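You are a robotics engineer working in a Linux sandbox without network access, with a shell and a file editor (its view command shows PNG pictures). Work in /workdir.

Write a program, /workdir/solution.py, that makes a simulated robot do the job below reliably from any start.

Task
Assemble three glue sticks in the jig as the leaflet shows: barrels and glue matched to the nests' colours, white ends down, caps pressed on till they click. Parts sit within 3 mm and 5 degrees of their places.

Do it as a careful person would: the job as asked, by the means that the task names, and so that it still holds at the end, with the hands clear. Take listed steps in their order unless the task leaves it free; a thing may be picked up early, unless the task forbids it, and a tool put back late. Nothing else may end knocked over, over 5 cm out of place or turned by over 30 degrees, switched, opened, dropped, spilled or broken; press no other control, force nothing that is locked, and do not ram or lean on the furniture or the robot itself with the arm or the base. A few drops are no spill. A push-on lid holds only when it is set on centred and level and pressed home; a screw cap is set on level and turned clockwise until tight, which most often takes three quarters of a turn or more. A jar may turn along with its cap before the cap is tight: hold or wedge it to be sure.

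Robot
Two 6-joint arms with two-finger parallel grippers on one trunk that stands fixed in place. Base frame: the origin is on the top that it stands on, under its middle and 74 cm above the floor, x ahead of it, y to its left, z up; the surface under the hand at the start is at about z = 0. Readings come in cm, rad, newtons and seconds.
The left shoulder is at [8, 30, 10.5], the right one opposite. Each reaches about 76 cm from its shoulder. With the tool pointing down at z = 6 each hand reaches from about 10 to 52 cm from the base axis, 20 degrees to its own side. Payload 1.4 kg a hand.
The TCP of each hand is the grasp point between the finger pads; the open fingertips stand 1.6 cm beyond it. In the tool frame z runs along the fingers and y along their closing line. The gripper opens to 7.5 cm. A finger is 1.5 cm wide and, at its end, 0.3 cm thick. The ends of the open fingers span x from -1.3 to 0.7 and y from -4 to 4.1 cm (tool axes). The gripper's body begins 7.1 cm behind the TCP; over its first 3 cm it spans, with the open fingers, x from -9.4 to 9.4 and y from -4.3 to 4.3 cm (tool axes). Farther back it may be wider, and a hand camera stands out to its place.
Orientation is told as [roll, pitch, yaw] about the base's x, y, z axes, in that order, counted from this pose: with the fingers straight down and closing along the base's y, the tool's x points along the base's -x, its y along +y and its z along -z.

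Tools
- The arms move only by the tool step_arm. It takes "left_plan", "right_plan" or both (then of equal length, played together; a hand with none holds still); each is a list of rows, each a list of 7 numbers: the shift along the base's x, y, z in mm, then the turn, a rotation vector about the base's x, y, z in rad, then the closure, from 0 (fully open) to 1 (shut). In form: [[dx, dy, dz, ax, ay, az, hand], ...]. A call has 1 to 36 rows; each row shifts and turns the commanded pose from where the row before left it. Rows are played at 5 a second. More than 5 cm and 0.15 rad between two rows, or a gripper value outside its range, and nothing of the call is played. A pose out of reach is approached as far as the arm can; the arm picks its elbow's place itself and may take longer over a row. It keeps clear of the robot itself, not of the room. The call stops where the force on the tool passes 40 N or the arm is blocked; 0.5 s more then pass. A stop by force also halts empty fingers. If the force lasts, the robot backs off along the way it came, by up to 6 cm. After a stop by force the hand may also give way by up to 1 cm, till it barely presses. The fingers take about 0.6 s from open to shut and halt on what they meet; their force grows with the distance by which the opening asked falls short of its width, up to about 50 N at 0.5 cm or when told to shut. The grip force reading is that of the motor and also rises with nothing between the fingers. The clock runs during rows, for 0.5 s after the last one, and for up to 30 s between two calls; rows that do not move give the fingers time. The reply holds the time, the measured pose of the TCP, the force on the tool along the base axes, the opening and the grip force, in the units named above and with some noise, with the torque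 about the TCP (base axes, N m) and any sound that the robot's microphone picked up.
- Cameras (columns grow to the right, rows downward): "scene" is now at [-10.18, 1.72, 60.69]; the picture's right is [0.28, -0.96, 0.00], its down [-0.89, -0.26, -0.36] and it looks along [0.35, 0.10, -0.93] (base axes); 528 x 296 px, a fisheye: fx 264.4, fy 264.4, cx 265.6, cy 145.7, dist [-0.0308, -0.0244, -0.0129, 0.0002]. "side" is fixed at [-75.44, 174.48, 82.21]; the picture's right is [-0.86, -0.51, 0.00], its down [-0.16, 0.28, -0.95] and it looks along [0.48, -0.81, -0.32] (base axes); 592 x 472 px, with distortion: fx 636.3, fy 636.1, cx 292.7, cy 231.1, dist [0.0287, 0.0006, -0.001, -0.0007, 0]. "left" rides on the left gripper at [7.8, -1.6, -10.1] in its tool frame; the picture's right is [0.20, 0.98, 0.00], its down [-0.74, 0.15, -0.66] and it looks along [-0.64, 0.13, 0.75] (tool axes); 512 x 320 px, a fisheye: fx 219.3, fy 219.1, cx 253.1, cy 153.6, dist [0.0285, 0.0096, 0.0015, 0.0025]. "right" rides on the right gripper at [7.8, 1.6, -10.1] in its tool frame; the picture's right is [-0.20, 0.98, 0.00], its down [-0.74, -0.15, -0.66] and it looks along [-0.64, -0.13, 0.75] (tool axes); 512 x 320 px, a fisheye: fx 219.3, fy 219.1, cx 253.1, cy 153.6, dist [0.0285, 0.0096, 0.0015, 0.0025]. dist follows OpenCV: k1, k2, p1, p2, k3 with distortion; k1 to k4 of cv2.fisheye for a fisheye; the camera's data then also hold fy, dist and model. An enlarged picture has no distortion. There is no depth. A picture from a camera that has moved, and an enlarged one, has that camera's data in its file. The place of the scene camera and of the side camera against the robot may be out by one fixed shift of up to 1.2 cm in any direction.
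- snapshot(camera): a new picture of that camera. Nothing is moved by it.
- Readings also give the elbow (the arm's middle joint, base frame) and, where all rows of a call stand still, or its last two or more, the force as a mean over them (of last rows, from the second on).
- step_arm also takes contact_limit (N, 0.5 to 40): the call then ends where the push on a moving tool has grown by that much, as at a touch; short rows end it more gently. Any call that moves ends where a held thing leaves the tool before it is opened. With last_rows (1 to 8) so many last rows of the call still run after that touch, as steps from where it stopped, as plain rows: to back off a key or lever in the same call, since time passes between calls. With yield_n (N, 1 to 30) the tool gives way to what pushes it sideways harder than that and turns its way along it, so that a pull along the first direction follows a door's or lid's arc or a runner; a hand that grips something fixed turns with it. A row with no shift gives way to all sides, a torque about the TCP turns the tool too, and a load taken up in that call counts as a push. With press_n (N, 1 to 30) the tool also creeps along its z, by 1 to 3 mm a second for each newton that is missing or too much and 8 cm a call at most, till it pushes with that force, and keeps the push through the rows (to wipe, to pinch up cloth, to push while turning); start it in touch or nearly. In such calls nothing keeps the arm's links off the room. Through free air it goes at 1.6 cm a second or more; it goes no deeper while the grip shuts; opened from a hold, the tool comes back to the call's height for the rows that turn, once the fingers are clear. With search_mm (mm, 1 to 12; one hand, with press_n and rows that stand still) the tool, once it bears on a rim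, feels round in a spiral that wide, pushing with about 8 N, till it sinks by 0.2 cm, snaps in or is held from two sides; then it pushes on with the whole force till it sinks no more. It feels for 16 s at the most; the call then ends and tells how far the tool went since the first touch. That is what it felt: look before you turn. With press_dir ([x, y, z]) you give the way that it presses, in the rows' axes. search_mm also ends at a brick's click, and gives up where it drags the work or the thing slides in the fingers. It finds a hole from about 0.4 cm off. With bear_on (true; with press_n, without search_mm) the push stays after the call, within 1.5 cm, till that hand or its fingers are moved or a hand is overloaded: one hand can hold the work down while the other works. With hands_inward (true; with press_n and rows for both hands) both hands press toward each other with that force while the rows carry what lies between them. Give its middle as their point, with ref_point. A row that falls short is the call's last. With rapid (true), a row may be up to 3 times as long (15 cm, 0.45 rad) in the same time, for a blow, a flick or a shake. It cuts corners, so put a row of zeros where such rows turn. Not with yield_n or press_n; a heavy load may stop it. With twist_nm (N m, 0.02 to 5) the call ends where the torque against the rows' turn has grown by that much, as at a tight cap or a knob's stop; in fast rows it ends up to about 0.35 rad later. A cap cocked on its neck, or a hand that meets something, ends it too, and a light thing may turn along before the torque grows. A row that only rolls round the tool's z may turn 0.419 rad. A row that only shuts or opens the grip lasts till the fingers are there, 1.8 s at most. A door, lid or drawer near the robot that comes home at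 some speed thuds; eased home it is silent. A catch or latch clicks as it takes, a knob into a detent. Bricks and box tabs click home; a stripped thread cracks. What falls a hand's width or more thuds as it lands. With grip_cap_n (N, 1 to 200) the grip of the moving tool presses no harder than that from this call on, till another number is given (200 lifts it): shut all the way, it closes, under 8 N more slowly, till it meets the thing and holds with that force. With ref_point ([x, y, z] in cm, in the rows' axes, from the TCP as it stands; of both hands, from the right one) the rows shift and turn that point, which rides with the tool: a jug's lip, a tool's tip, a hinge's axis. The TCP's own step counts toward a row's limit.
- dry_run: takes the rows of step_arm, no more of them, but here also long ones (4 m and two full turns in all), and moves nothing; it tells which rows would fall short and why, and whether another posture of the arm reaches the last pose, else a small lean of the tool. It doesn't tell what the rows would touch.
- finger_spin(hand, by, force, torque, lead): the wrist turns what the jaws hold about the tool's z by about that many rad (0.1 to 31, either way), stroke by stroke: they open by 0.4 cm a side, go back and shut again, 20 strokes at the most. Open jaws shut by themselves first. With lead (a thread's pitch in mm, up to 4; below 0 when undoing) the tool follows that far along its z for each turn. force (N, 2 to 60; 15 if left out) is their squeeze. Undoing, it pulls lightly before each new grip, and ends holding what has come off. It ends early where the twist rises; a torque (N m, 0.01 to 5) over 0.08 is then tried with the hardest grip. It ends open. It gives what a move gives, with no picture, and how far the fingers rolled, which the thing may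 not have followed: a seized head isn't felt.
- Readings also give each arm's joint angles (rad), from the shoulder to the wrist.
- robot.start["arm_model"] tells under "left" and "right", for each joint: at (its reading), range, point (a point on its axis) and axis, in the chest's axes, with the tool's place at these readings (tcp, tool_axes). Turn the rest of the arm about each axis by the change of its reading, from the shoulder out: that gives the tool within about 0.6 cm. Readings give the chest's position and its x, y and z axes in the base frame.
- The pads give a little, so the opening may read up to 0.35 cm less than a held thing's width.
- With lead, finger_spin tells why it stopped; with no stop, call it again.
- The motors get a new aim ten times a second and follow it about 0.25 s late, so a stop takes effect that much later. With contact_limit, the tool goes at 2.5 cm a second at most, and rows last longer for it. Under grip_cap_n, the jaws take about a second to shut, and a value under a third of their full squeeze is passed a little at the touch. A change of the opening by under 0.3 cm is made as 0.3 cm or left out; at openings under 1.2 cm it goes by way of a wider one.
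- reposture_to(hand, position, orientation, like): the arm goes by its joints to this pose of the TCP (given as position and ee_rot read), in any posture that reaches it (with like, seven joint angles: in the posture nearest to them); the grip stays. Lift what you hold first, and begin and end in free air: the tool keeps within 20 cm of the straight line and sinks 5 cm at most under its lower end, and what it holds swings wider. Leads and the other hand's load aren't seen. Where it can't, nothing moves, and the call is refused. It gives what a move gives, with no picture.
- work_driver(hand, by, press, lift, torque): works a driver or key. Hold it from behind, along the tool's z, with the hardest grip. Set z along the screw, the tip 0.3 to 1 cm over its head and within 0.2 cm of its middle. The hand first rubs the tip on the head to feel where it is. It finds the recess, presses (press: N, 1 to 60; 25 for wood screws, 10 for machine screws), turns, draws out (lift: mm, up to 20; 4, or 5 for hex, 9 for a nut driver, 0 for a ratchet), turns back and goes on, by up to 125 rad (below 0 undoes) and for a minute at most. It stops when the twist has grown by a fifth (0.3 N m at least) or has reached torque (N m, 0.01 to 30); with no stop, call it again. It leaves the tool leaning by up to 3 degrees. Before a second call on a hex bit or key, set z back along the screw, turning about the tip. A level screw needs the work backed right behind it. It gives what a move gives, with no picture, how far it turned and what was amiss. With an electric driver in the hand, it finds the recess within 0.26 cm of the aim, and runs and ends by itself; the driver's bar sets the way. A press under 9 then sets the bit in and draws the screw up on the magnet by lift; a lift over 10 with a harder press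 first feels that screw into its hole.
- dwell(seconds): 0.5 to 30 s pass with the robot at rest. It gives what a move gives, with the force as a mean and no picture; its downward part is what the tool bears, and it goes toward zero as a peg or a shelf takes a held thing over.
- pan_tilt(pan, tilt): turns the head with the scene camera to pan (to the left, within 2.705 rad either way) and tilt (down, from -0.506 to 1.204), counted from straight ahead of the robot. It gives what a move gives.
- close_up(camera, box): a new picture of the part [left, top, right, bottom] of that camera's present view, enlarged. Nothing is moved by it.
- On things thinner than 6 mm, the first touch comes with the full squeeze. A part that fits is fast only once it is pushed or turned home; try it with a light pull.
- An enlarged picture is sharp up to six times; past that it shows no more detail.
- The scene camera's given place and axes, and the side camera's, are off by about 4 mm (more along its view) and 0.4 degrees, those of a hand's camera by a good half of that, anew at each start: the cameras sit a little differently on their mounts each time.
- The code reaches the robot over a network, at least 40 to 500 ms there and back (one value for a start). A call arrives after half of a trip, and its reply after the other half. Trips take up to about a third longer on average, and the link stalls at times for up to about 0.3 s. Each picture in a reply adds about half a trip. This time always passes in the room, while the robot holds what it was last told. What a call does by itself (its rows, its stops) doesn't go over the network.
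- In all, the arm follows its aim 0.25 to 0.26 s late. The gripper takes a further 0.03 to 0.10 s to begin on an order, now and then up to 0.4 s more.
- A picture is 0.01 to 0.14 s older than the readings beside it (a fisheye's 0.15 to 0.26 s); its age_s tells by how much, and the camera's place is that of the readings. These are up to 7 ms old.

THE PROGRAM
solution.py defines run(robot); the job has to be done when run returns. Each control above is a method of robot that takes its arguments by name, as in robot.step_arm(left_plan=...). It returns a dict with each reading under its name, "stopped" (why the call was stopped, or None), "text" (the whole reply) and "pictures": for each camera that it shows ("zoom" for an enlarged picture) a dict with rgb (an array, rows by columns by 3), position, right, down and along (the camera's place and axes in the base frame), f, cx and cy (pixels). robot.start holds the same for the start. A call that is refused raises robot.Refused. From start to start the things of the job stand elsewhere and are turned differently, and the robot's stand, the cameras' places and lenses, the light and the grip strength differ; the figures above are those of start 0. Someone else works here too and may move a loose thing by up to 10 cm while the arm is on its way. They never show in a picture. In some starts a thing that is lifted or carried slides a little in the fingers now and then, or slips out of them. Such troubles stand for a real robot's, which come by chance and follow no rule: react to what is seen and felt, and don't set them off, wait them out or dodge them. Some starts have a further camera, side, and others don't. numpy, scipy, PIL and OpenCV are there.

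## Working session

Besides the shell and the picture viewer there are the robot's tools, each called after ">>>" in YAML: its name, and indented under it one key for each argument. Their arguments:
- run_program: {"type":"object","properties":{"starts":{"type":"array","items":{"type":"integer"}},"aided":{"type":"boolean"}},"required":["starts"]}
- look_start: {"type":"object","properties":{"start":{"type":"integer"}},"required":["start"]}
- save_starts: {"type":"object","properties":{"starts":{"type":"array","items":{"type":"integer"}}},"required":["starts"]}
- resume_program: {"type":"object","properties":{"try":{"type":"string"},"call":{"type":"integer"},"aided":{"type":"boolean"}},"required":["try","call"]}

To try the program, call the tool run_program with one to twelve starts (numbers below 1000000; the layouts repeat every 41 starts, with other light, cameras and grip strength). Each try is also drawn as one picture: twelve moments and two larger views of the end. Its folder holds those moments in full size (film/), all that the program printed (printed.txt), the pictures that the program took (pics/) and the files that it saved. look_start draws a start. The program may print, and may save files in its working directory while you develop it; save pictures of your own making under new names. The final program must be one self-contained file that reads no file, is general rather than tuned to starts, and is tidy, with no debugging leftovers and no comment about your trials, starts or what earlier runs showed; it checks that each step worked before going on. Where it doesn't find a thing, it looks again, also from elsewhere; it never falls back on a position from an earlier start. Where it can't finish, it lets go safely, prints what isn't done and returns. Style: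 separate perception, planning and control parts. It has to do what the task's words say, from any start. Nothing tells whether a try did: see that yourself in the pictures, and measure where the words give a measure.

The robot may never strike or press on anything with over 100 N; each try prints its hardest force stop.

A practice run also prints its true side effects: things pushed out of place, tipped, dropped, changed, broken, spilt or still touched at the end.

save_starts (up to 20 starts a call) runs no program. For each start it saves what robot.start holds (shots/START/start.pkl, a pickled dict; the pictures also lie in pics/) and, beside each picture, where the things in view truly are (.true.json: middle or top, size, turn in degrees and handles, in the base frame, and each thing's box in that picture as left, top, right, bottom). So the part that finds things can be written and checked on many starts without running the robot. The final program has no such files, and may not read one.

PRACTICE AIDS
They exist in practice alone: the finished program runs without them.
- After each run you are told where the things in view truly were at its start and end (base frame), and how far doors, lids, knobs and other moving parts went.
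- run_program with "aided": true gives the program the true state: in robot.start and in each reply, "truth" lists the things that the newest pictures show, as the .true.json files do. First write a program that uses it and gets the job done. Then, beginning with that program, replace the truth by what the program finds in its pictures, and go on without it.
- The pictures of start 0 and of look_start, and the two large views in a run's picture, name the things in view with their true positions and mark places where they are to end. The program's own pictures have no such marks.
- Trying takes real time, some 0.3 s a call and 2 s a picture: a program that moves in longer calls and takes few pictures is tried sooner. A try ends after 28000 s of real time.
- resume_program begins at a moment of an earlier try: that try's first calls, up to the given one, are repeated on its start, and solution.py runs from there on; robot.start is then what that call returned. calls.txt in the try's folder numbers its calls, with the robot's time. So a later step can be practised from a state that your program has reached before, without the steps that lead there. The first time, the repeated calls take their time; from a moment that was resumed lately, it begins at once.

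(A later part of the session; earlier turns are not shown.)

View /workdir/view/m.png

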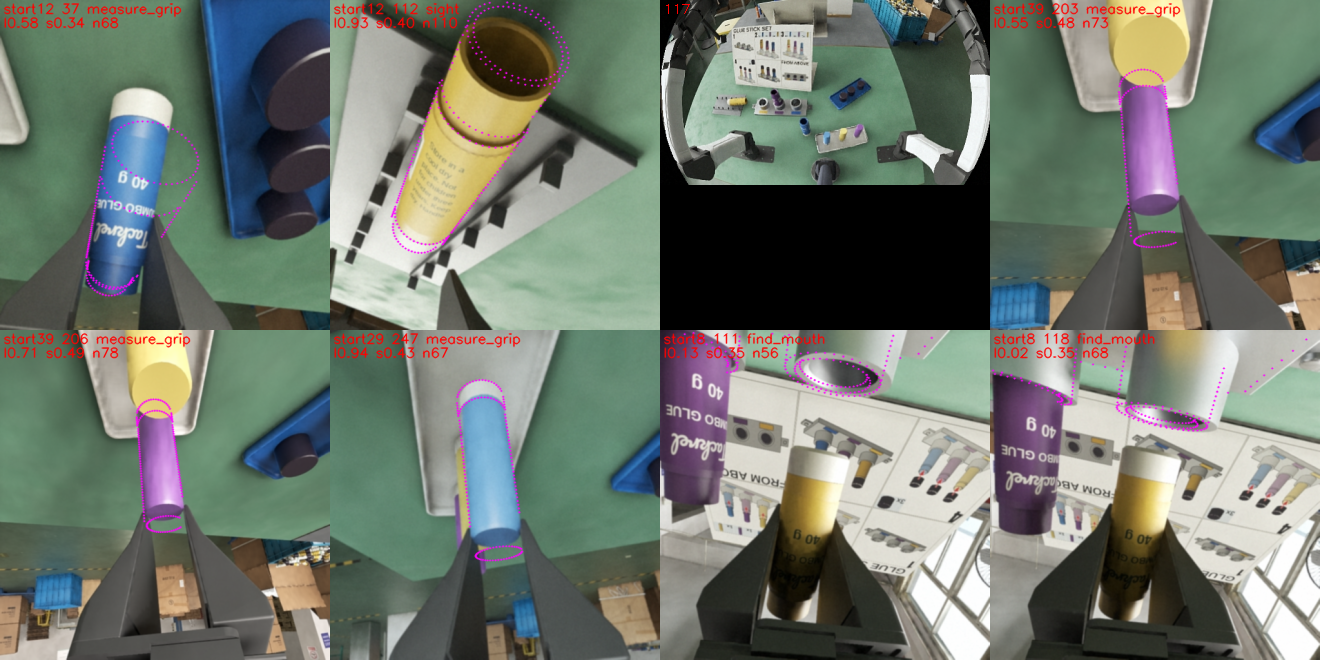

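```bash
cd /workdir; cat dev/p1_base.py dev/p2_see.py
```

```text
"""Assembles three glue sticks in their jig: barrels, then glue cores, then caps.

The head camera surveys the bench. Each arm calibrates its joint readings on the jig with its hand
camera, and that camera then guides every grasp and every insertion. Lengths are in cm, angles in
rad, and poses are 4 x 4 matrices in the base frame.
"""
import contextlib
import itertools
from dataclasses import dataclass

import cv2
import numpy as np
from scipy.ndimage import gaussian_filter1d
from scipy.optimize import least_squares
from scipy.sparse.csgraph import dijkstra
from scipy.spatial import ConvexHull
from scipy.spatial.transform import Rotation

# ======================================================================================
# Geometry
# ======================================================================================

EX, EY, UP = np.eye(3)


def norm(v):
    return np.linalg.norm(v, axis=-1)


def unit(v):
    return v / (norm(v)[..., None] + 1e-12)


def turn(vector):
    """Rotation matrices of rotation vectors."""
    vector = np.asarray(vector, float)
    return Rotation.from_rotvec(vector.reshape(-1, 3)).as_matrix().reshape(vector.shape + (3,))


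def turn_vector(matrix):
    """Rotation vectors of rotation matrices."""
    return Rotation.from_matrix(matrix.reshape(-1, 3, 3)).as_rotvec().reshape(matrix.shape[:-1])


def nearest_rotation(matrix):
    u, _, vt = np.linalg.svd(np.array(matrix, float))
    return u @ vt


def make_pose(position=(0, 0, 0), rotation=np.eye(3)):
    position = np.asarray(position, float)
    pose = np.zeros(np.broadcast_shapes(position.shape[:-1], rotation.shape[:-2]) + (4, 4))
    pose[..., :3, :3], pose[..., :3, 3], pose[..., 3, 3] = rotation, position, 1
    return pose


def origin(pose):
    return pose[..., :3, 3]


def axis_of(pose):
    return pose[..., :3, 2]


def inverse(pose):
    return np.linalg.inv(pose)


def carry(pose, points):
    """Points (k, 3) of a pose's own frame, in the outer frame."""
    return np.asarray(points, float) @ np.swapaxes(pose[..., :3, :3], -1, -2) + origin(pose)[..., None, :]


def raised(pose, height):
    return make_pose(np.multiply.outer(height, UP)) @ pose


def swing(start, end):
    """The smallest rotation that takes one direction to another."""
    normal = np.cross(start, end)
    normal = np.where(norm(normal)[..., None] > 1e-9, normal, EY)
    angle = np.arccos(np.clip(np.sum(unit(start) * unit(end), -1), -1, 1))
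    return turn(unit(normal) * angle[..., None])


def angle_between(a, b):
    return np.arccos(np.clip(np.sum(unit(a) * unit(b), -1), -1, 1))


def heading(yaw):
    return np.stack([np.cos(yaw), np.sin(yaw), np.zeros_like(yaw)], -1)


def axial_pose(foot, axis):
    """A pose with z along the axis, y level and x as far down as it can be."""
    yaw, lean = np.arctan2(axis[..., 1], axis[..., 0]), angle_between(axis, UP)
    return make_pose(foot, turn(np.multiply.outer(yaw, UP)) @ turn(np.multiply.outer(lean, EY)))


def twist_between(start, end):
    """Shift of the origin and rotation vector that take one pose to another."""
    rotation = end[..., :3, :3] @ np.swapaxes(start[..., :3, :3], -1, -2)
    return np.concatenate([origin(end) - origin(start), turn_vector(rotation)], -1)


def motion(twist, pivot):
    """The rigid motion that turns about a pivot and then shifts."""
    rotation = turn(twist[..., 3:])
    return make_pose(pivot + twist[..., :3] - rotation @ pivot, rotation)


class Solid:
    """A convex body: an obstacle to the arms and to the view."""

    def __init__(self, corners):
        corners = np.asarray(corners, float)
        planes = np.unique(ConvexHull(corners).equations.round(5), axis=0)
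        self.normals, self.offsets = planes[:, :3], planes[:, 3]
        self.low, self.high = corners.min(0), corners.max(0)

    @classmethod
    def box(cls, pose, xs, ys, zs):
        return cls(carry(pose, list(itertools.product(xs, ys, zs))))

    @classmethod
    def rod(cls, start, end, radius):
        ring = radius * heading(np.arange(12) * np.pi / 6) @ swing(UP, end - start).T
        return cls(np.vstack([start + ring, end + ring]))

    def distance(self, points):
        return (points @ self.normals.T + self.offsets).max(-1)

    def hides(self, eye, points, margin=0.0):
        """Whether the line of sight to each point passes through the body."""
        start = self.normals @ eye + self.offsets - margin
        rate = (points - eye) @ self.normals.T
        crossing = -start / np.where(np.abs(rate) < 1e-9, 1e-9, rate)
        enter = np.where(rate < 0, crossing, 0).max(-1)
        leave = np.where(rate >= 0, crossing, 1).min(-1)
        return np.maximum(enter, 0) < np.minimum(leave, 1)


# ======================================================================================
# Perception
# ======================================================================================

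HUES = {"yellow": 48, "purple": 279, "blue": 210}
TONES = (*HUES, "label", "pale", "dark", "bench", "any")
TONE = {name: index for index, name in enumerate(TONES)}


def ramp(value, zero, one):
    return np.clip((value - zero) / (one - zero), 0, 1)


def camera_pose(picture):
    axes = nearest_rotation([picture["right"], picture["down"], picture["along"]])
    return make_pose(picture["position"], axes.T)


class Lens:
    """The projection of a fisheye camera or of an enlarged, undistorted picture."""

    def __init__(self, picture):
        self.focal = np.array([picture["f"], picture.get("fy", picture["f"])])
        self.centre = np.array([picture["cx"], picture["cy"]])
        self.bend = picture["dist"] if picture.get("model") == "fisheye" else None
        self.size = np.array(np.shape(picture["rgb"])[1::-1])

    def project(self, local):
        if self.bend is None:
            return self.centre + self.focal * local[..., :2] / np.maximum(local[..., 2:], 1e-2)
        radial = norm(local[..., :2]) + 1e-9
        angle = np.arctan2(radial, local[..., 2])
        bent = angle * np.polyval([*self.bend[::-1], 1], np.minimum(angle, 1.4) ** 2)
        return self.centre + self.focal * local[..., :2] * (bent / radial)[..., None]

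    def covers(self, pixels, border=3):
        return ((pixels >= border) & (pixels <= self.size - 1 - border)).all(-1)


class View:
    """A picture, the best known pose of its camera, and each pixel's likeness to each tone."""

    def __init__(self, picture, pose, gains):
        self.lens, self.pose, self.eye = Lens(picture), pose, origin(pose)
        self.image = cv2.GaussianBlur(np.asarray(picture["rgb"], np.float32), (0, 0), 0.8)
        balanced = self.image * np.float32(gains) / 255
        hue, saturation, value = cv2.split(cv2.cvtColor(balanced, cv2.COLOR_RGB2HSV))

        def near(centre, width):
            return ramp(np.abs((hue - centre + 180) % 360 - 180), width + 10, width)

        vivid = ramp(saturation, 0.13, 0.24) * ramp(value * saturation, 0.015, 0.04)
        colours = [near(centre, 22) * vivid for centre in HUES.values()]
        bench = near(140, 38) * ramp(saturation, 0.08, 0.18)
        level = np.median(value[bench > 0.5]) if (bench > 0.5).mean() > 0.03 else 0.62
        red, green, _ = cv2.split(balanced / np.float32(max(level, 0.6)))
        dark = ramp(green, 0.72, 0.52) * ramp(np.abs(green - red + 0.04), 0.13, 0.085)
        pale = ramp(saturation, 0.26, 0.16) * ramp(value / level, 0.5, 0.75) * (1 - bench)
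        self.tones = np.stack([*colours, np.max(colours, 0), pale, dark, bench, np.ones_like(hue)])

    def project(self, points):
        return self.lens.project((points - self.eye) @ self.pose[:3, :3])

    def tone_at(self, pixels, tones):
        column, row = np.moveaxis(np.clip(np.rint(pixels), 0, self.lens.size - 1).astype(int), -1, 0)
        return self.tones[tones, row, column]

    def colour_at(self, pixels):
        """Interpolated colours at pixels (n, m, 2)."""
        return cv2.remap(self.image, pixels.astype(np.float32), None, cv2.INTER_LINEAR,
                         borderMode=cv2.BORDER_REPLICATE)

    def shows(self, points, blinds):
        shown = self.lens.covers(self.project(points))
        for solid in blinds:
            shown &= ~solid.hides(self.eye, points, 0.08)
        return shown


@dataclass
class Edges:
    """Points on a model's edges, with the direction to the side on which their tone lies."""
    points: np.ndarray
    tangents: np.ndarray
    inward: np.ndarray
    tones: np.ndarray
    facing: np.ndarray

    @classmethod
    def joined(cls, pieces):
        shapes = (3,), (3,), (3,), (), ()
        return cls(*(np.concatenate([np.broadcast_to(piece[i], (len(piece[0]),) + shape) for piece in pieces])
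                     for i, shape in enumerate(shapes)))


@dataclass(frozen=True)
class Shape:
    """A round part. Its frame has the origin in the end that goes down and z along its axis."""
    length: float
    radius: float
    bed: float      # mean height of what it may lie on
    walls: tuple    # (from, to, radius, tone)
    rings: tuple    # (height, radius, tone, side of the tone along z or 0 on an end face, end that shows all of it)


KINDS = ("barrel", "core", "cap")    # in the order of assembly
BARREL_WALLS = (0.3, 1.3, 1.675, "pale"), (1.7, 8.5, 1.675, "own"), (9.0, 10.2, 1.51, "own")
BARREL_RINGS = ((0.0, 1.48, "pale", 1, -1), (1.41, 1.65, "own", 1, 0), (8.4, 1.69, "any", -1, 0),
                (8.8, 1.65, "any", -1, 0))
SHAPES = {
    "barrel": Shape(10.4, 1.65, 0.6, BARREL_WALLS,
                    (*BARREL_RINGS, (10.4, 1.51, "own", -1, 1), (10.4, 1.33, "any", 0, 1))),
    "filled barrel": Shape(11.0, 1.65, 0.6, (*BARREL_WALLS, (10.65, 10.8, 1.2, "own")),
                           (*BARREL_RINGS, (10.4, 1.51, "any", -1, 0), (10.4, 1.33, "any", -1, 0),
                            (11.0, 1.08, "own", -1, 1))),
    "core": Shape(8.8, 1.25, 0.25, ((0.3, 1.1, 1.24, "pale"), (1.4, 8.5, 1.2, "own")),
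                  ((0.18, 1.22, "pale", 1, -1), (1.22, 1.22, "own", 1, 0), (8.8, 1.08, "own", -1, 1))),
    "cap": Shape(2.9, 1.8, 0.25, ((0.1, 2.7, 1.78, "dark"),),
                 ((0.0, 1.78, "dark", 1, -1), (2.9, 1.7, "dark", -1, 1))),
}


def sight_axes(poses, eye):
    """Directions from a round thing's axis towards the eye and across; the eye's distance and height."""
    sight = eye - origin(poses)
    height = np.sum(sight * axis_of(poses), -1)
    radial = sight - height[..., None] * axis_of(poses)
    return unit(radial), np.cross(axis_of(poses), unit(radial)), norm(radial), height


def silhouette(pose, eye, low, high, radius, tone):
    """The two straight outlines of a cylinder."""
    toward, across, distance, _ = sight_axes(pose, eye)
    centres = carry(pose, np.outer(np.linspace(low, high, int((high - low) / 0.2) + 2), UP))
    rim = np.arccos(min(radius / distance, 1))
    for side in (-1, 1):
        out = np.cos(rim) * toward + side * np.sin(rim) * across
        yield centres + radius * out, axis_of(pose), -out, tone, distance > 2 * radius


class RoundModel:
    """How a barrel, a core or a cap looks."""

    def __init__(self, kind, colour):
        self.shape = SHAPES[kind]
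        self.tone = {**TONE, "own": TONE[colour or "dark"]}

    def probes(self, poses, eye):
        """Points that should (weight > 0) or should not (weight < 0) show a tone."""
        shape, own = self.shape, self.tone["own"]
        toward, across, distance, height = sight_axes(poses, eye)
        rows = []
        for low, high, radius, tone in shape.walls:
            for level in np.linspace(low + 0.1, high - 0.1, int(high - low + 2)):
                for angle in (-1.0, -0.45, 0.45, 1.0):
                    rows.append((level, radius * np.cos(angle), radius * np.sin(angle), self.tone[tone], 1, 0))
                rows += [(level, 0.15, side * (radius + 0.35), own, -1.5, 0) for side in (-1, 1)]
                if self.tone[tone] != own:
                    rows += [(level, 0.9 * radius, side * 0.4 * radius, own, -1, 0) for side in (-1, 1)]
        for level, end, (*_, radius, tone) in ((0, -1, shape.walls[0]), (shape.length, 1, shape.walls[-1])):
            for x, y, _ in heading(np.linspace(-1.2, 1.2, 7)):
                rows.append((level + 0.2 * end, (radius + 0.3) * x, (radius + 0.3) * y, own, -1.5, end))
                rows.append((level - 0.3 * end, (radius - 0.2) * x, (radius - 0.2) * y, self.tone[tone], 1, end))
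        level, depth, side, tones, weights, end = np.array(rows).T
        face_shows = end * (height[..., None] - level) > 0.6 * distance[..., None] * (weights > 0)
        depth = np.where(face_shows, -depth, depth)
        points = (origin(poses)[..., None, :] + level[:, None] * axis_of(poses)[..., None, :]
                  + depth[..., None] * toward[..., None, :] + side[:, None] * across[..., None, :])
        return points, tones.astype(int), weights

    def edges(self, pose, eye):
        foot, axis = origin(pose), axis_of(pose)
        toward, across, distance, height = sight_axes(pose, eye)
        pieces = []
        for low, high, radius, tone in self.shape.walls:
            pieces += silhouette(pose, eye, low, high, radius, self.tone[tone])
        angles = (np.arange(48) + 0.5) * np.pi / 24
        out = np.outer(np.cos(angles), toward) + np.outer(np.sin(angles), across)
        for level, radius, tone, side, end in self.shape.rings:
            near = (distance * np.cos(angles) > radius + 0.12 * distance) & (side != 0)
            open_end = end * (height - level) > 0.05 * distance
            inward = np.where(near[:, None], side * axis, -out)
            tones = np.where(open_end & (near | (tone == "dark")), TONE["any"], self.tone[tone])
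            pieces.append((foot + level * axis + radius * out, np.cross(axis, out), inward, tones, near | open_end))
        return Edges.joined(pieces)


class JigModel:
    """The jig: three nests in a row along y on a plate, each with a colour label on its -x side."""
    NESTS = (7.5, 0.0, -7.5)
    FLOOR, RIM, RADIUS = 1.2, 4.0, 2.4
    PLATE_X, PLATE_Y = (-4.5, 3.4), (-11.96, 11.96)
    LABEL_X, LABEL_Y = (-4.1, -2.7), 2.0
    WALLS = [Solid.rod(nest * EY, nest * EY + 4.0 * UP, 2.4) for nest in NESTS]

    def __init__(self, colours=("label",) * 3):
        self.colours = colours

    @classmethod
    def label_points(cls, nest):
        return np.array([(x, nest + y, cls.FLOOR) for x in (-3.8, -3.4, -3.0) for y in (-1.6, -0.8, 0, 0.8, 1.6)])

    @classmethod
    def plate_points(cls):
        return np.array([(x, y, cls.FLOOR) for x in (-3.9, -3.0, 2.6) for y in (-11.0, -4.7, -2.8, 2.8, 4.7, 11.0)])

    def probes(self, poses, eye):
        labels = [(self.label_points(nest), colour, 1) for nest, colour in zip(self.NESTS, self.colours)]
        around = [(x, nest + y, self.FLOOR) for nest in self.NESTS
                  for x, y in [*itertools.product((-4.6, -2.3), (-1.7, 1.7)), (-4.6, 0), (-3.4, -2.6), (-3.4, 2.6)]]
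        bench = [(x, y, 0) for x in (-5.8, 6.5) for y in np.linspace(-11, 11, 6)]
        groups = (*labels, (around, "label", -1.5), (self.plate_points(), "bench", -1), (bench, "bench", 1))
        return grouped_probes(poses, groups)

    def edges(self, pose, eye):
        pieces = []
        out = heading(np.arange(40) * np.pi / 20)
        viewpoint = carry(inverse(pose), [eye])[0]
        for nest in self.NESTS:
            pieces += silhouette(make_pose(nest * EY), viewpoint, self.FLOOR + 0.3, self.RIM - 0.2, self.RADIUS, TONE["any"])
            for radius, level in ((self.RADIUS, self.RIM), (1.91, self.RIM), (1.706, self.RIM - 0.22)):
                points = np.array([0, nest, level]) + radius * out
                sight = unit(viewpoint - points)
                facing = (sight[:, 2] > 0.1) & ((level == self.RIM) | (sight[:, 2] > np.sum(sight * out, 1) + 0.05))
                pieces.append((points, np.cross(UP, out), -out, TONE["any"], facing))
            pieces += self._outline(self.LABEL_X, (nest - self.LABEL_Y, nest + self.LABEL_Y), 0.3, "label")
        pieces += self._outline(self.PLATE_X, self.PLATE_Y, 0.8, "any")
        edges, rotation = Edges.joined(pieces), pose[:3, :3]
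        points = carry(pose, edges.points)
        for nest, wall in zip(self.NESTS, self.WALLS):
            own = (edges.points[:, 2] > self.FLOOR) & (np.abs(edges.points[:, 1] - nest) < self.RADIUS + 0.1)
            edges.facing &= own | ~wall.hides(viewpoint, edges.points, 0.15)
        return Edges(points, edges.tangents @ rotation.T, edges.inward @ rotation.T, edges.tones, edges.facing)

    def _outline(self, xs, ys, step, tone):
        corners = np.array([(xs[i], ys[j], self.FLOOR) for i, j in ((0, 0), (1, 0), (1, 1), (0, 1))])
        for start, end in zip(corners, np.roll(corners, -1, 0)):
            points = np.linspace(start, end, int(norm(end - start) / step) + 2)[1:-1]
            yield points, unit(end - start), np.cross(UP, unit(end - start)), TONE[tone], True


class LeafletModel:
    """The leaflet on its stand: origin in the middle of its lower edge, x towards the back."""
    HALF_WIDTH, HEIGHT, LEAN, DEPTH = 21.1, 26.3, 0.53, 19.3

    def probes(self, poses, eye):
        along, heights = np.linspace(-20.3, 20.3, 15), (2, 6, 10, 14, 18, 22)
        sheet = [(self.LEAN * z, y, z) for z in (0.6, 1.2) for y in along]
        sheet += [(self.LEAN * z, y, z) for z in heights for y in along[[0, -1]]]
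        beside = [(self.LEAN * z, y, z) for z in heights for y in (-22, 22)]
        front = [(x, y, 0) for x in (-0.9, -2.0) for y in along]
        groups = (sheet, "pale", 1), (beside, "pale", -1), (front, "pale", -0.5), (front, "bench", 0.5)
        return grouped_probes(poses, groups)

    def solid(self, pose):
        side = (0, 0), (self.LEAN * self.HEIGHT, self.HEIGHT), (self.LEAN * self.HEIGHT + 2, self.HEIGHT), (self.DEPTH, 0)
        return Solid(carry(pose, [(x, y, z) for x, z in side for y in (-self.HALF_WIDTH, self.HALF_WIDTH)]))


def grouped_probes(poses, groups):
    points = np.vstack([group[0] for group in groups])
    tones = np.concatenate([[TONE[tone]] * len(members) for members, tone, _ in groups])
    weights = np.concatenate([[weight] * len(members) for members, _, weight in groups])
    return carry(poses, points), tones, weights


class Guess:
    """An expected pose with its uncertainty: shifts and turns about a pivot, one sigma each."""

    def __init__(self, pose, shifts, turns, pivot=None):
        self.pose, self.pivot = pose, origin(pose) if pivot is None else pivot
        self.spread = np.array([[*shift, 0, 0, 0] for shift in shifts] + [[0, 0, 0, *axis] for axis in turns])

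    def at(self, sigmas):
        return motion(sigmas @ self.spread, self.pivot) @ self.pose


@dataclass
class Sighting:
    pose: np.ndarray
    likeness: float          # agreement of the tones, at most 1
    support: float           # share of the visible edge points that the picture confirms
    count: int               # number of confirmed edge points
    surprise: float          # squared distance from the guess, in its sigmas
    covariance: np.ndarray   # of the twist about the eye, from the picture alone

    @property
    def sure(self):
        return self.support > 0.5 and self.count >= 30 and self.merit > 0.72

    @property
    def merit(self):
        return self.support + 0.5 * self.likeness


def likeness(view, model, poses, blinds=()):
    """How well the picture's tones agree with the model at each pose; hidden probes count little."""
    points, tones, weights = model.probes(poses, view.eye)
    shown = view.shows(points, blinds)
    agreement = (view.tone_at(view.project(points), tones) * shown) @ weights
    positive = np.maximum(weights, 0)
    return agreement / (0.8 * (shown @ positive) + 0.2 * positive.sum())


def blinds_near(view, model, guess, blinds):
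    """The bodies that may hide part of the model."""
    steps = 2 * np.eye(len(guess.spread))
    points = model.probes(guess.at(np.vstack([steps, -steps])), view.eye)[0]
    return [solid for solid in blinds if solid.hides(view.eye, points, 0.3).any()]


def search(view, model, guess, blinds, seed=0, rounds=10, samples=160):
    """Cross-entropy search for the pose whose tones agree best; returns it in sigmas of the guess."""
    random, size = np.random.default_rng(seed), len(guess.spread)
    mean, covariance = np.zeros(size), 1.7 * np.eye(size)
    for _ in range(rounds):
        tries = np.vstack([mean, random.multivariate_normal(mean, covariance, samples)])
        scores = likeness(view, model, guess.at(tries), blinds) - 0.008 * (tries ** 2).sum(1)
        best = tries[np.argsort(-scores)[:samples // 10]]
        mean, covariance = best.mean(0), 0.7 * np.cov(best.T) + 0.25 * covariance
    return mean


def find_edges(view, edges, reach):
    """For each model edge point the nearest fitting edge of the picture, along its normal."""
    pixels = view.project(edges.points)
    tangents = unit(view.project(edges.points + 0.01 * edges.tangents) - pixels)
    normals = tangents[:, ::-1] * [1, -1]
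    inward = view.project(edges.points + 0.01 * edges.inward) - pixels
    normals *= np.where(np.sum(normals * inward, 1) > 0, -1, 1)[:, None]
    steps = np.arange(-reach - 3, reach + 3.1, 0.5)
    lines = pixels[:, None] + steps[:, None] * normals[:, None]
    profile = sum(view.colour_at(lines + side * tangents[:, None]) for side in (-1.5, 0, 1.5)) / 3
    slope = 2 * norm(gaussian_filter1d(profile, 1.5, axis=1, order=1))
    inside, outside = (view.tone_at(lines + side * normals[:, None], edges.tones[:, None]) for side in (-3, 3))
    fitting = np.where(edges.tones[:, None] == TONE["any"], 1, 0.05 + inside * (1 - 0.75 * outside))
    peak = (slope >= np.roll(slope, 1, 1)) & (slope > np.roll(slope, -1, 1)) & (np.abs(steps) <= reach)
    merit = peak * (slope > 2.0) * np.sqrt(slope) * fitting * np.exp(-(steps / reach) ** 2)
    rows, best = np.arange(len(pixels)), np.clip(merit.argmax(1), 1, len(steps) - 2)
    before, at, after = (slope[rows, best + k] for k in (-1, 0, 1))
    offset = steps[best] + 0.5 * np.clip(0.5 * (before - after) / (before - 2 * at + after - 1e-6), -0.5, 0.5)
    found = (merit[rows, best] > 0) & (fitting[rows, best] > 0.12)
    return offset, normals, found


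def fit_edges(view, model, guess, blinds, sigmas):
    """Moves the model from a rough pose onto the picture's edges."""
    pixels_per_cm = view.lens.focal[0] / norm(origin(guess.pose) - view.eye)
    for reach in np.maximum(np.array([0.5, 0.4, 0.3, 0.2, 0.13, 0.09, 0.06, 0.06]) * pixels_per_cm, 2.5):
        edges = model.edges(guess.at(sigmas), view.eye)
        visible = edges.facing & view.shows(edges.points, blinds)
        offset, normals, found = find_edges(view, edges, reach)
        found &= visible

        def shift_by(steps, points=edges.points, normals=normals):
            return np.sum((view.project(carry(steps, points)) - view.project(points)) * normals, -1).T / 1e-3

        nudges = guess.at(sigmas + 1e-3 * np.eye(len(sigmas))) @ inverse(guess.at(sigmas))
        jacobian, step = shift_by(nudges), np.zeros(len(sigmas))
        for _ in range(6):
            residual = offset - jacobian @ step
            weights = found / (1 + (residual / (reach / 4)) ** 2) / max(1.5, reach / 2) ** 2
            step = np.linalg.solve(jacobian.T * weights @ jacobian + np.eye(len(sigmas)),
                                   jacobian.T @ (weights * offset) - sigmas)
        sigmas = sigmas + step
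    confirmed = found & (np.abs(residual) < max(1.2, 0.03 * pixels_per_cm))
    jacobian = shift_by(motion(1e-3 * np.eye(6), view.eye))
    covariance = np.linalg.inv(jacobian.T * (weights * confirmed) @ jacobian + 1e-2 * np.eye(6))
    pose = guess.at(sigmas)
    return Sighting(pose, float(likeness(view, model, pose, blinds)), confirmed.sum() / max(visible.sum(), 1),
                    int(confirmed.sum()), float(sigmas @ sigmas), covariance)


def locate(view, model, guess, blinds=(), effort=5):
    """Fits the model's edges from the guess and, until the fit is good, from up to `effort` other starts."""
    blinds = blinds_near(view, model, guess, blinds)
    along = np.linalg.lstsq(guess.spread.T, [*axis_of(guess.pose), 0, 0, 0], rcond=None)[0]
    along *= min(0.45, 1.5 / (norm(along) + 1e-9))
    best = fit_edges(view, model, guess, blinds, 0 * along)
    for seed, sign in enumerate((0, 1, -1, 0, 0)[:effort]):
        if best.support < 0.85 or not best.sure:
            start = sign * along if sign else search(view, model, guess, blinds, seed)
            fit = fit_edges(view, model, guess, blinds, start)
            best = max(best, fit, key=lambda fit: fit.merit - 0.01 * fit.surprise)
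    return best
```

```bash
cd /workdir; cat dev/p2b_survey.py
```

```text
@dataclass
class Part:
    kind: str
    colour: str    # None for a cap
    pose: np.ndarray

    def __str__(self):
        return f"{self.colour} {self.kind}" if self.colour else self.kind

    @property
    def key(self):
        return self.kind, self.colour

    @property
    def shape(self):
        return SHAPES[self.kind]

    @property
    def model(self):
        return RoundModel(self.kind, self.colour)

    @property
    def centre(self):
        return origin(self.pose) + self.shape.length / 2 * axis_of(self.pose)

    @property
    def upright(self):
        return abs(axis_of(self.pose)[2]) > 0.95

    @property
    def solid(self):
        return Solid.rod(*carry(self.pose, [(0, 0, 0), (0, 0, self.shape.length)]), 1.02 * self.shape.radius)

    def moved_to(self, pose):
        return Part(self.kind, self.colour, pose)

    def guess(self, across, height, tilt, yaw=0.0):
        """The part near where it is, with these sigmas; a lying part may also be turned by `yaw`."""
        turns = tilt * self.pose[:3, :2].T if self.upright else [4 * tilt * self.pose[:3, 1], (tilt + yaw) * UP]
        return Guess(self.pose, np.diag([across, across, height]), turns, self.centre)


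def grid(*ranges):
    return np.stack(np.meshgrid(*(np.arange(*r) for r in ranges), indexing="ij"), -1).reshape(-1, len(ranges))


def level_poses(places):
    """Poses on the bench from rows of x, y and yaw."""
    return make_pose(places * [1, 1, 0], turn(places * UP))


def level_frame(point, direction):
    """The pose on the bench under a point, with x along a direction."""
    return level_poses(np.array([*point[:2], np.arctan2(direction[1], direction[0])]))


def rate_poses(view, model, poses, blinds):
    """Likeness of many poses; only the best of them are checked for what hides them."""
    scores = np.concatenate([likeness(view, model, chunk) for chunk in np.array_split(poses, len(poses) // 2000 + 1)])
    best = np.argsort(-scores)[:600]
    scores = likeness(view, model, poses[best], blinds)
    order = np.argsort(-scores)
    return poses[best][order], scores[order]


def find_fixture(view, model, places, blinds):
    """The best level pose of a large thing, from a grid of places, and its likeness."""
    poses, _ = rate_poses(view, model, level_poses(places), blinds)
    guess = Guess(poses[0], [EX, EY], [0.05 * UP])
    pose = guess.at(search(view, model, guess, blinds))
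    return pose, float(likeness(view, model, pose, blinds))


def white_gains(view, jig):
    """Colour gains that make the jig's plate grey."""
    colours = view.colour_at(view.project(carry(jig, JigModel.plate_points()))[None])[0]
    colours = colours[(colours.max(1) < 240) & (colours.min(1) > 30)]
    if len(colours) < 4:
        return np.ones(3)
    return np.clip(1 / np.median(colours / colours.mean(1, keepdims=True), 0), 0.8, 1.25)


def read_labels(view, jig):
    """The colour of each nest's label."""
    pixels = [view.project(carry(jig, JigModel.label_points(nest))) for nest in JigModel.NESTS]
    return max(itertools.permutations(HUES),
               key=lambda order: sum(view.tone_at(at, TONE[colour]).sum() for at, colour in zip(pixels, order)))


def resting_poses(view, kind, colour, spots, blinds):
    """Standing and lying poses at those spots of the bench where the part's tone shows."""
    shape, poses = SHAPES[kind], []
    ends, yaws = ([UP], np.arange(12) * np.pi / 12) if kind == "cap" else ([UP, -UP], np.arange(24) * np.pi / 12)
    for axes, height in ((np.array(ends), 0.3 + shape.length / 2), (heading(yaws), shape.bed + shape.radius)):
        centres = np.c_[spots, np.full(len(spots), height)]
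        offsets = 0.6 * shape.radius * view.pose[:3, :2].T
        tone = np.mean([view.tone_at(view.project(centres + sign * offset), TONE[colour or "dark"])
                        for offset in offsets for sign in (-1, 1)], 0)
        centres = centres[tone > 0.45]
        centres = centres[view.shows(centres, blinds)]
        poses.append(axial_pose(centres[:, None] - shape.length / 2 * axes, axes).reshape(-1, 4, 4))
    return poses


def likely_parts(view, kind, colour, spots, blinds, count):
    """The likeliest few standing and lying parts of a kind, at different places, the best first."""
    rated = []
    for poses in filter(len, resting_poses(view, kind, colour, spots, blinds)):
        parts = []
        for pose, score in zip(*rate_poses(view, RoundModel(kind, colour), poses, blinds)):
            part = Part(kind, colour, pose)
            if score < 0.25 or len(parts) == count:
                break
            if all(norm(part.centre - other.centre) > 2.5 for _, other in parts):
                parts.append((score, part))
        rated += parts
    return [part for _, part in sorted(rated, key=lambda pair: -pair[0])]


class Survey:
    """One look at the bench with the head camera, and the close-ups that it takes."""
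    CLEAR, ENOUGH = 1.12, 0.95    # merits of a sighting

    def __init__(self, camera, bench, robot_solids):
        self.camera, self.bench, self.robot_solids = camera, bench, robot_solids
        self.whole, self.close_ups = camera.whole(), []

    def blinds(self, *without):
        return self.robot_solids + self.bench.solids(*without)

    def close_up(self, point):
        for view in self.close_ups:
            if view.lens.covers(view.project(point), 0.17 * view.lens.size[0]):
                return view
        self.close_ups.append(self.camera.close_up(self.whole.pose, [point], 13))
        return self.close_ups[-1]

    def contradicts(self, part):
        """Whether the place of a part is in view, but the part is not there."""
        points, _, weights = part.model.probes(part.pose, self.whole.eye)
        if self.whole.shows(points[weights > 0], self.blinds(part)).mean() < 0.4:
            return False
        nearby = make_pose(grid((-0.3, 0.4, 0.3), (-0.3, 0.4, 0.3), (0, 1))) @ part.pose
        return likeness(self.whole, part.model, nearby, self.blinds(part)).max() < 0.3

    def find(self, kind, colour):
        """The best sighting of such a part among what is not explained yet, as (merit, part)."""
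        best, searched, blinds = (0, None), [], self.blinds()
        for rough in likely_parts(self.whole, kind, colour, self.bench.spots(0.8), blinds, 4):
            view = self.close_up(rough.centre)
            if view in searched:
                continue
            searched.append(view)
            for part in likely_parts(view, kind, colour, self.bench.spots(0.5), blinds, 2):
                height = 0.2 if part.upright else 0.8 * part.shape.bed
                seen = locate(view, part.model, part.guess(0.4, height, 0.012, 0.12), blinds, 1)
                part = part.moved_to(seen.pose)
                merit = seen.merit - 0.15 * (part.upright == (kind == "barrel"))
                if seen.sure and seen.likeness > 0.4 and merit > best[0] and self.bench.has_room_for(part):
                    best = merit, part
            if best[0] > self.CLEAR:
                break
        return best

    def update(self):
        """Strikes off the parts that are gone and looks for those that are missing, the clearest first."""
        bench = self.bench
        bench.loose = [part for part in bench.loose if not self.contradicts(part)]
        while bench.missing():
            doubtful, before = [], len(bench.loose)
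            for kind, colour in bench.missing():
                merit, part = self.find(kind, colour)
                if merit > self.CLEAR:
                    bench.add(part)
                elif merit > self.ENOUGH:
                    doubtful.append((merit, part))
            if len(bench.loose) == before:
                if not doubtful:
                    return
                bench.add(max(doubtful, key=lambda option: option[0])[1])


class Bench:
    """What is known of the things on the bench."""
    SEATS = {"barrel": JigModel.FLOOR, "core": 3.4, "cap": 10.05}    # heights of the parts' lower ends when home
    POLE = Solid.rod(np.zeros(3), np.array([-12.0, 0, 62]), 4.5)   # carries the head
    POLE_FOOT = Solid.rod(np.zeros(3), np.array([-5.0, 0, 26]), 5.5)

    def __init__(self, jig, colours):
        self.jig, self.jig_model, self.leaflet = jig, JigModel(colours), None
        self.nests = {colour: carry(jig, [nest * EY])[0] for colour, nest in zip(colours, JigModel.NESTS)}
        self.nest_solids = [Solid.rod(nest, nest + JigModel.RIM * UP, JigModel.RADIUS) for nest in self.nests.values()]
        self.plate = Solid.box(jig, JigModel.PLATE_X, (-14.5, 14.5), (0, JigModel.FLOOR))
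        self.loose, self.placed, self.holders = [], {}, {}

    def seated(self, kind, colour):
        """A part as it sits in the finished stick of that colour."""
        return Part(kind, None if kind == "cap" else colour, make_pose(self.nests[colour] + self.SEATS[kind] * UP))

    def is_home(self, part, colour):
        return norm(part.centre - self.seated(part.kind, colour).centre) < 0.6

    def place(self, kind, colour):
        self.placed[kind, colour] = self.seated(kind, colour)

    def stick(self, colour):
        """The parts that are home in a stick."""
        return [self.placed[kind, colour] for kind in KINDS if (kind, colour) in self.placed]

    def loose_for(self, kind, colour):
        """The parts that may go into a stick; one that already sits on it comes before all others."""
        parts = [part for part in self.loose if part.kind == kind and part.colour in (colour, None)]
        return [part for part in parts if norm((part.centre - self.nests[colour])[:2]) < 1.5] or parts

    def spots(self, step):
        return carry(self.jig, grid((-34, 36, step), (-64, 64, step), (0, 1)))[:, :2]

    def missing(self):
        """Kind and colour of each part that is neither in place nor known to be lying about."""
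        wanted = [self.seated(*step).key for step in itertools.product(KINDS, self.nests) if step not in self.placed]
        for part in self.loose:
            wanted.remove(part.key)
        return wanted

    def has_room_for(self, part):
        points = carry(part.pose, np.outer(np.linspace(0.2, 0.8, 4) * part.shape.length, UP))
        return all(solid.distance(points).min() > 0.5 * part.shape.radius for solid in self.solids())

    def add(self, part):
        """Notes a loose part, with the cradle under a raised barrel and the tray around three parts in a row."""
        self.loose.append(part)
        if part.kind == "barrel" and not part.upright and part.centre[2] > 2.15:
            frame = level_frame(origin(part.pose), axis_of(part.pose))
            blocks = [Solid.box(frame, (x - 0.35, x + 0.35), (-2.1, 2.1), (0, 2.2)) for x in (1.6, 7.4)]
            self.holders.setdefault(str(part), blocks)
        row = np.array([other.centre for other in self.loose if other.kind == part.kind and other.upright])
        if len(row) == 3:
            _, spreads, ways = np.linalg.svd((row - row.mean(0)) * [1, 1, 0])
            if 7.5 < spreads[0] < 9.5 and spreads[1] < 0.8:
                frame = level_frame(row.mean(0), ways[0])
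                rims = [((-10, 10), side * np.array([3.6, 4])) for side in (-1, 1)]
                rims += [(side * np.array([9.6, 10]), (-4, 4)) for side in (-1, 1)]
                self.holders[part.kind] = [Solid.box(frame, xs, ys, (0, 1.2)) for xs, ys in rims]

    def remove(self, part):
        self.loose = [other for other in self.loose if other is not part]

    def seen_in_seat(self, view, kind, colour, blinds, shift=np.zeros(3)):
        """The part as a view shows it in or on its stick, or None; `shift` is the view's known error."""
        part = self.seated(kind, colour)
        guess = part.moved_to(make_pose(shift) @ part.pose).guess(0.15, 0.4, 0.015)
        seen = locate(view, part.model, guess, blinds + self.solids(self.placed.get((kind, colour))))
        needed = 0.75 if kind == "core" else 0.55    # the rim of an empty barrel is much like a core's
        return part.moved_to(make_pose(-shift) @ seen.pose) if seen.sure and seen.support > needed else None

    def fixtures(self):
        leaflet = [] if self.leaflet is None else [LeafletModel().solid(self.leaflet)]
        return [*leaflet, *self.nest_solids]

    def solids(self, *without):
        """Everything that stands up from the bench, but for some parts."""
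        parts = [part for part in [*self.loose, *self.placed.values()] if not any(part is other for other in without)]
        return self.fixtures() + [part.solid for part in parts]

    def obstacles(self, *without):
        return [self.POLE, self.plate, *itertools.chain(*self.holders.values()), *self.solids(*without)]

    def free_spots(self, view, blinds):
        """Places near the jig where the picture shows bare bench all around."""
        spots = carry(self.jig, grid((-16, 13, 4), (-36, 45, 4), (0, 1)))
        around = spots[:, None] + np.vstack([radius * heading(np.arange(12) * np.pi / 6) for radius in (2, 4.5, 7)])
        bare = view.tone_at(view.project(around), TONE["bench"]) * view.shows(around, blinds)
        return spots[bare.mean(1) > 0.9]
```

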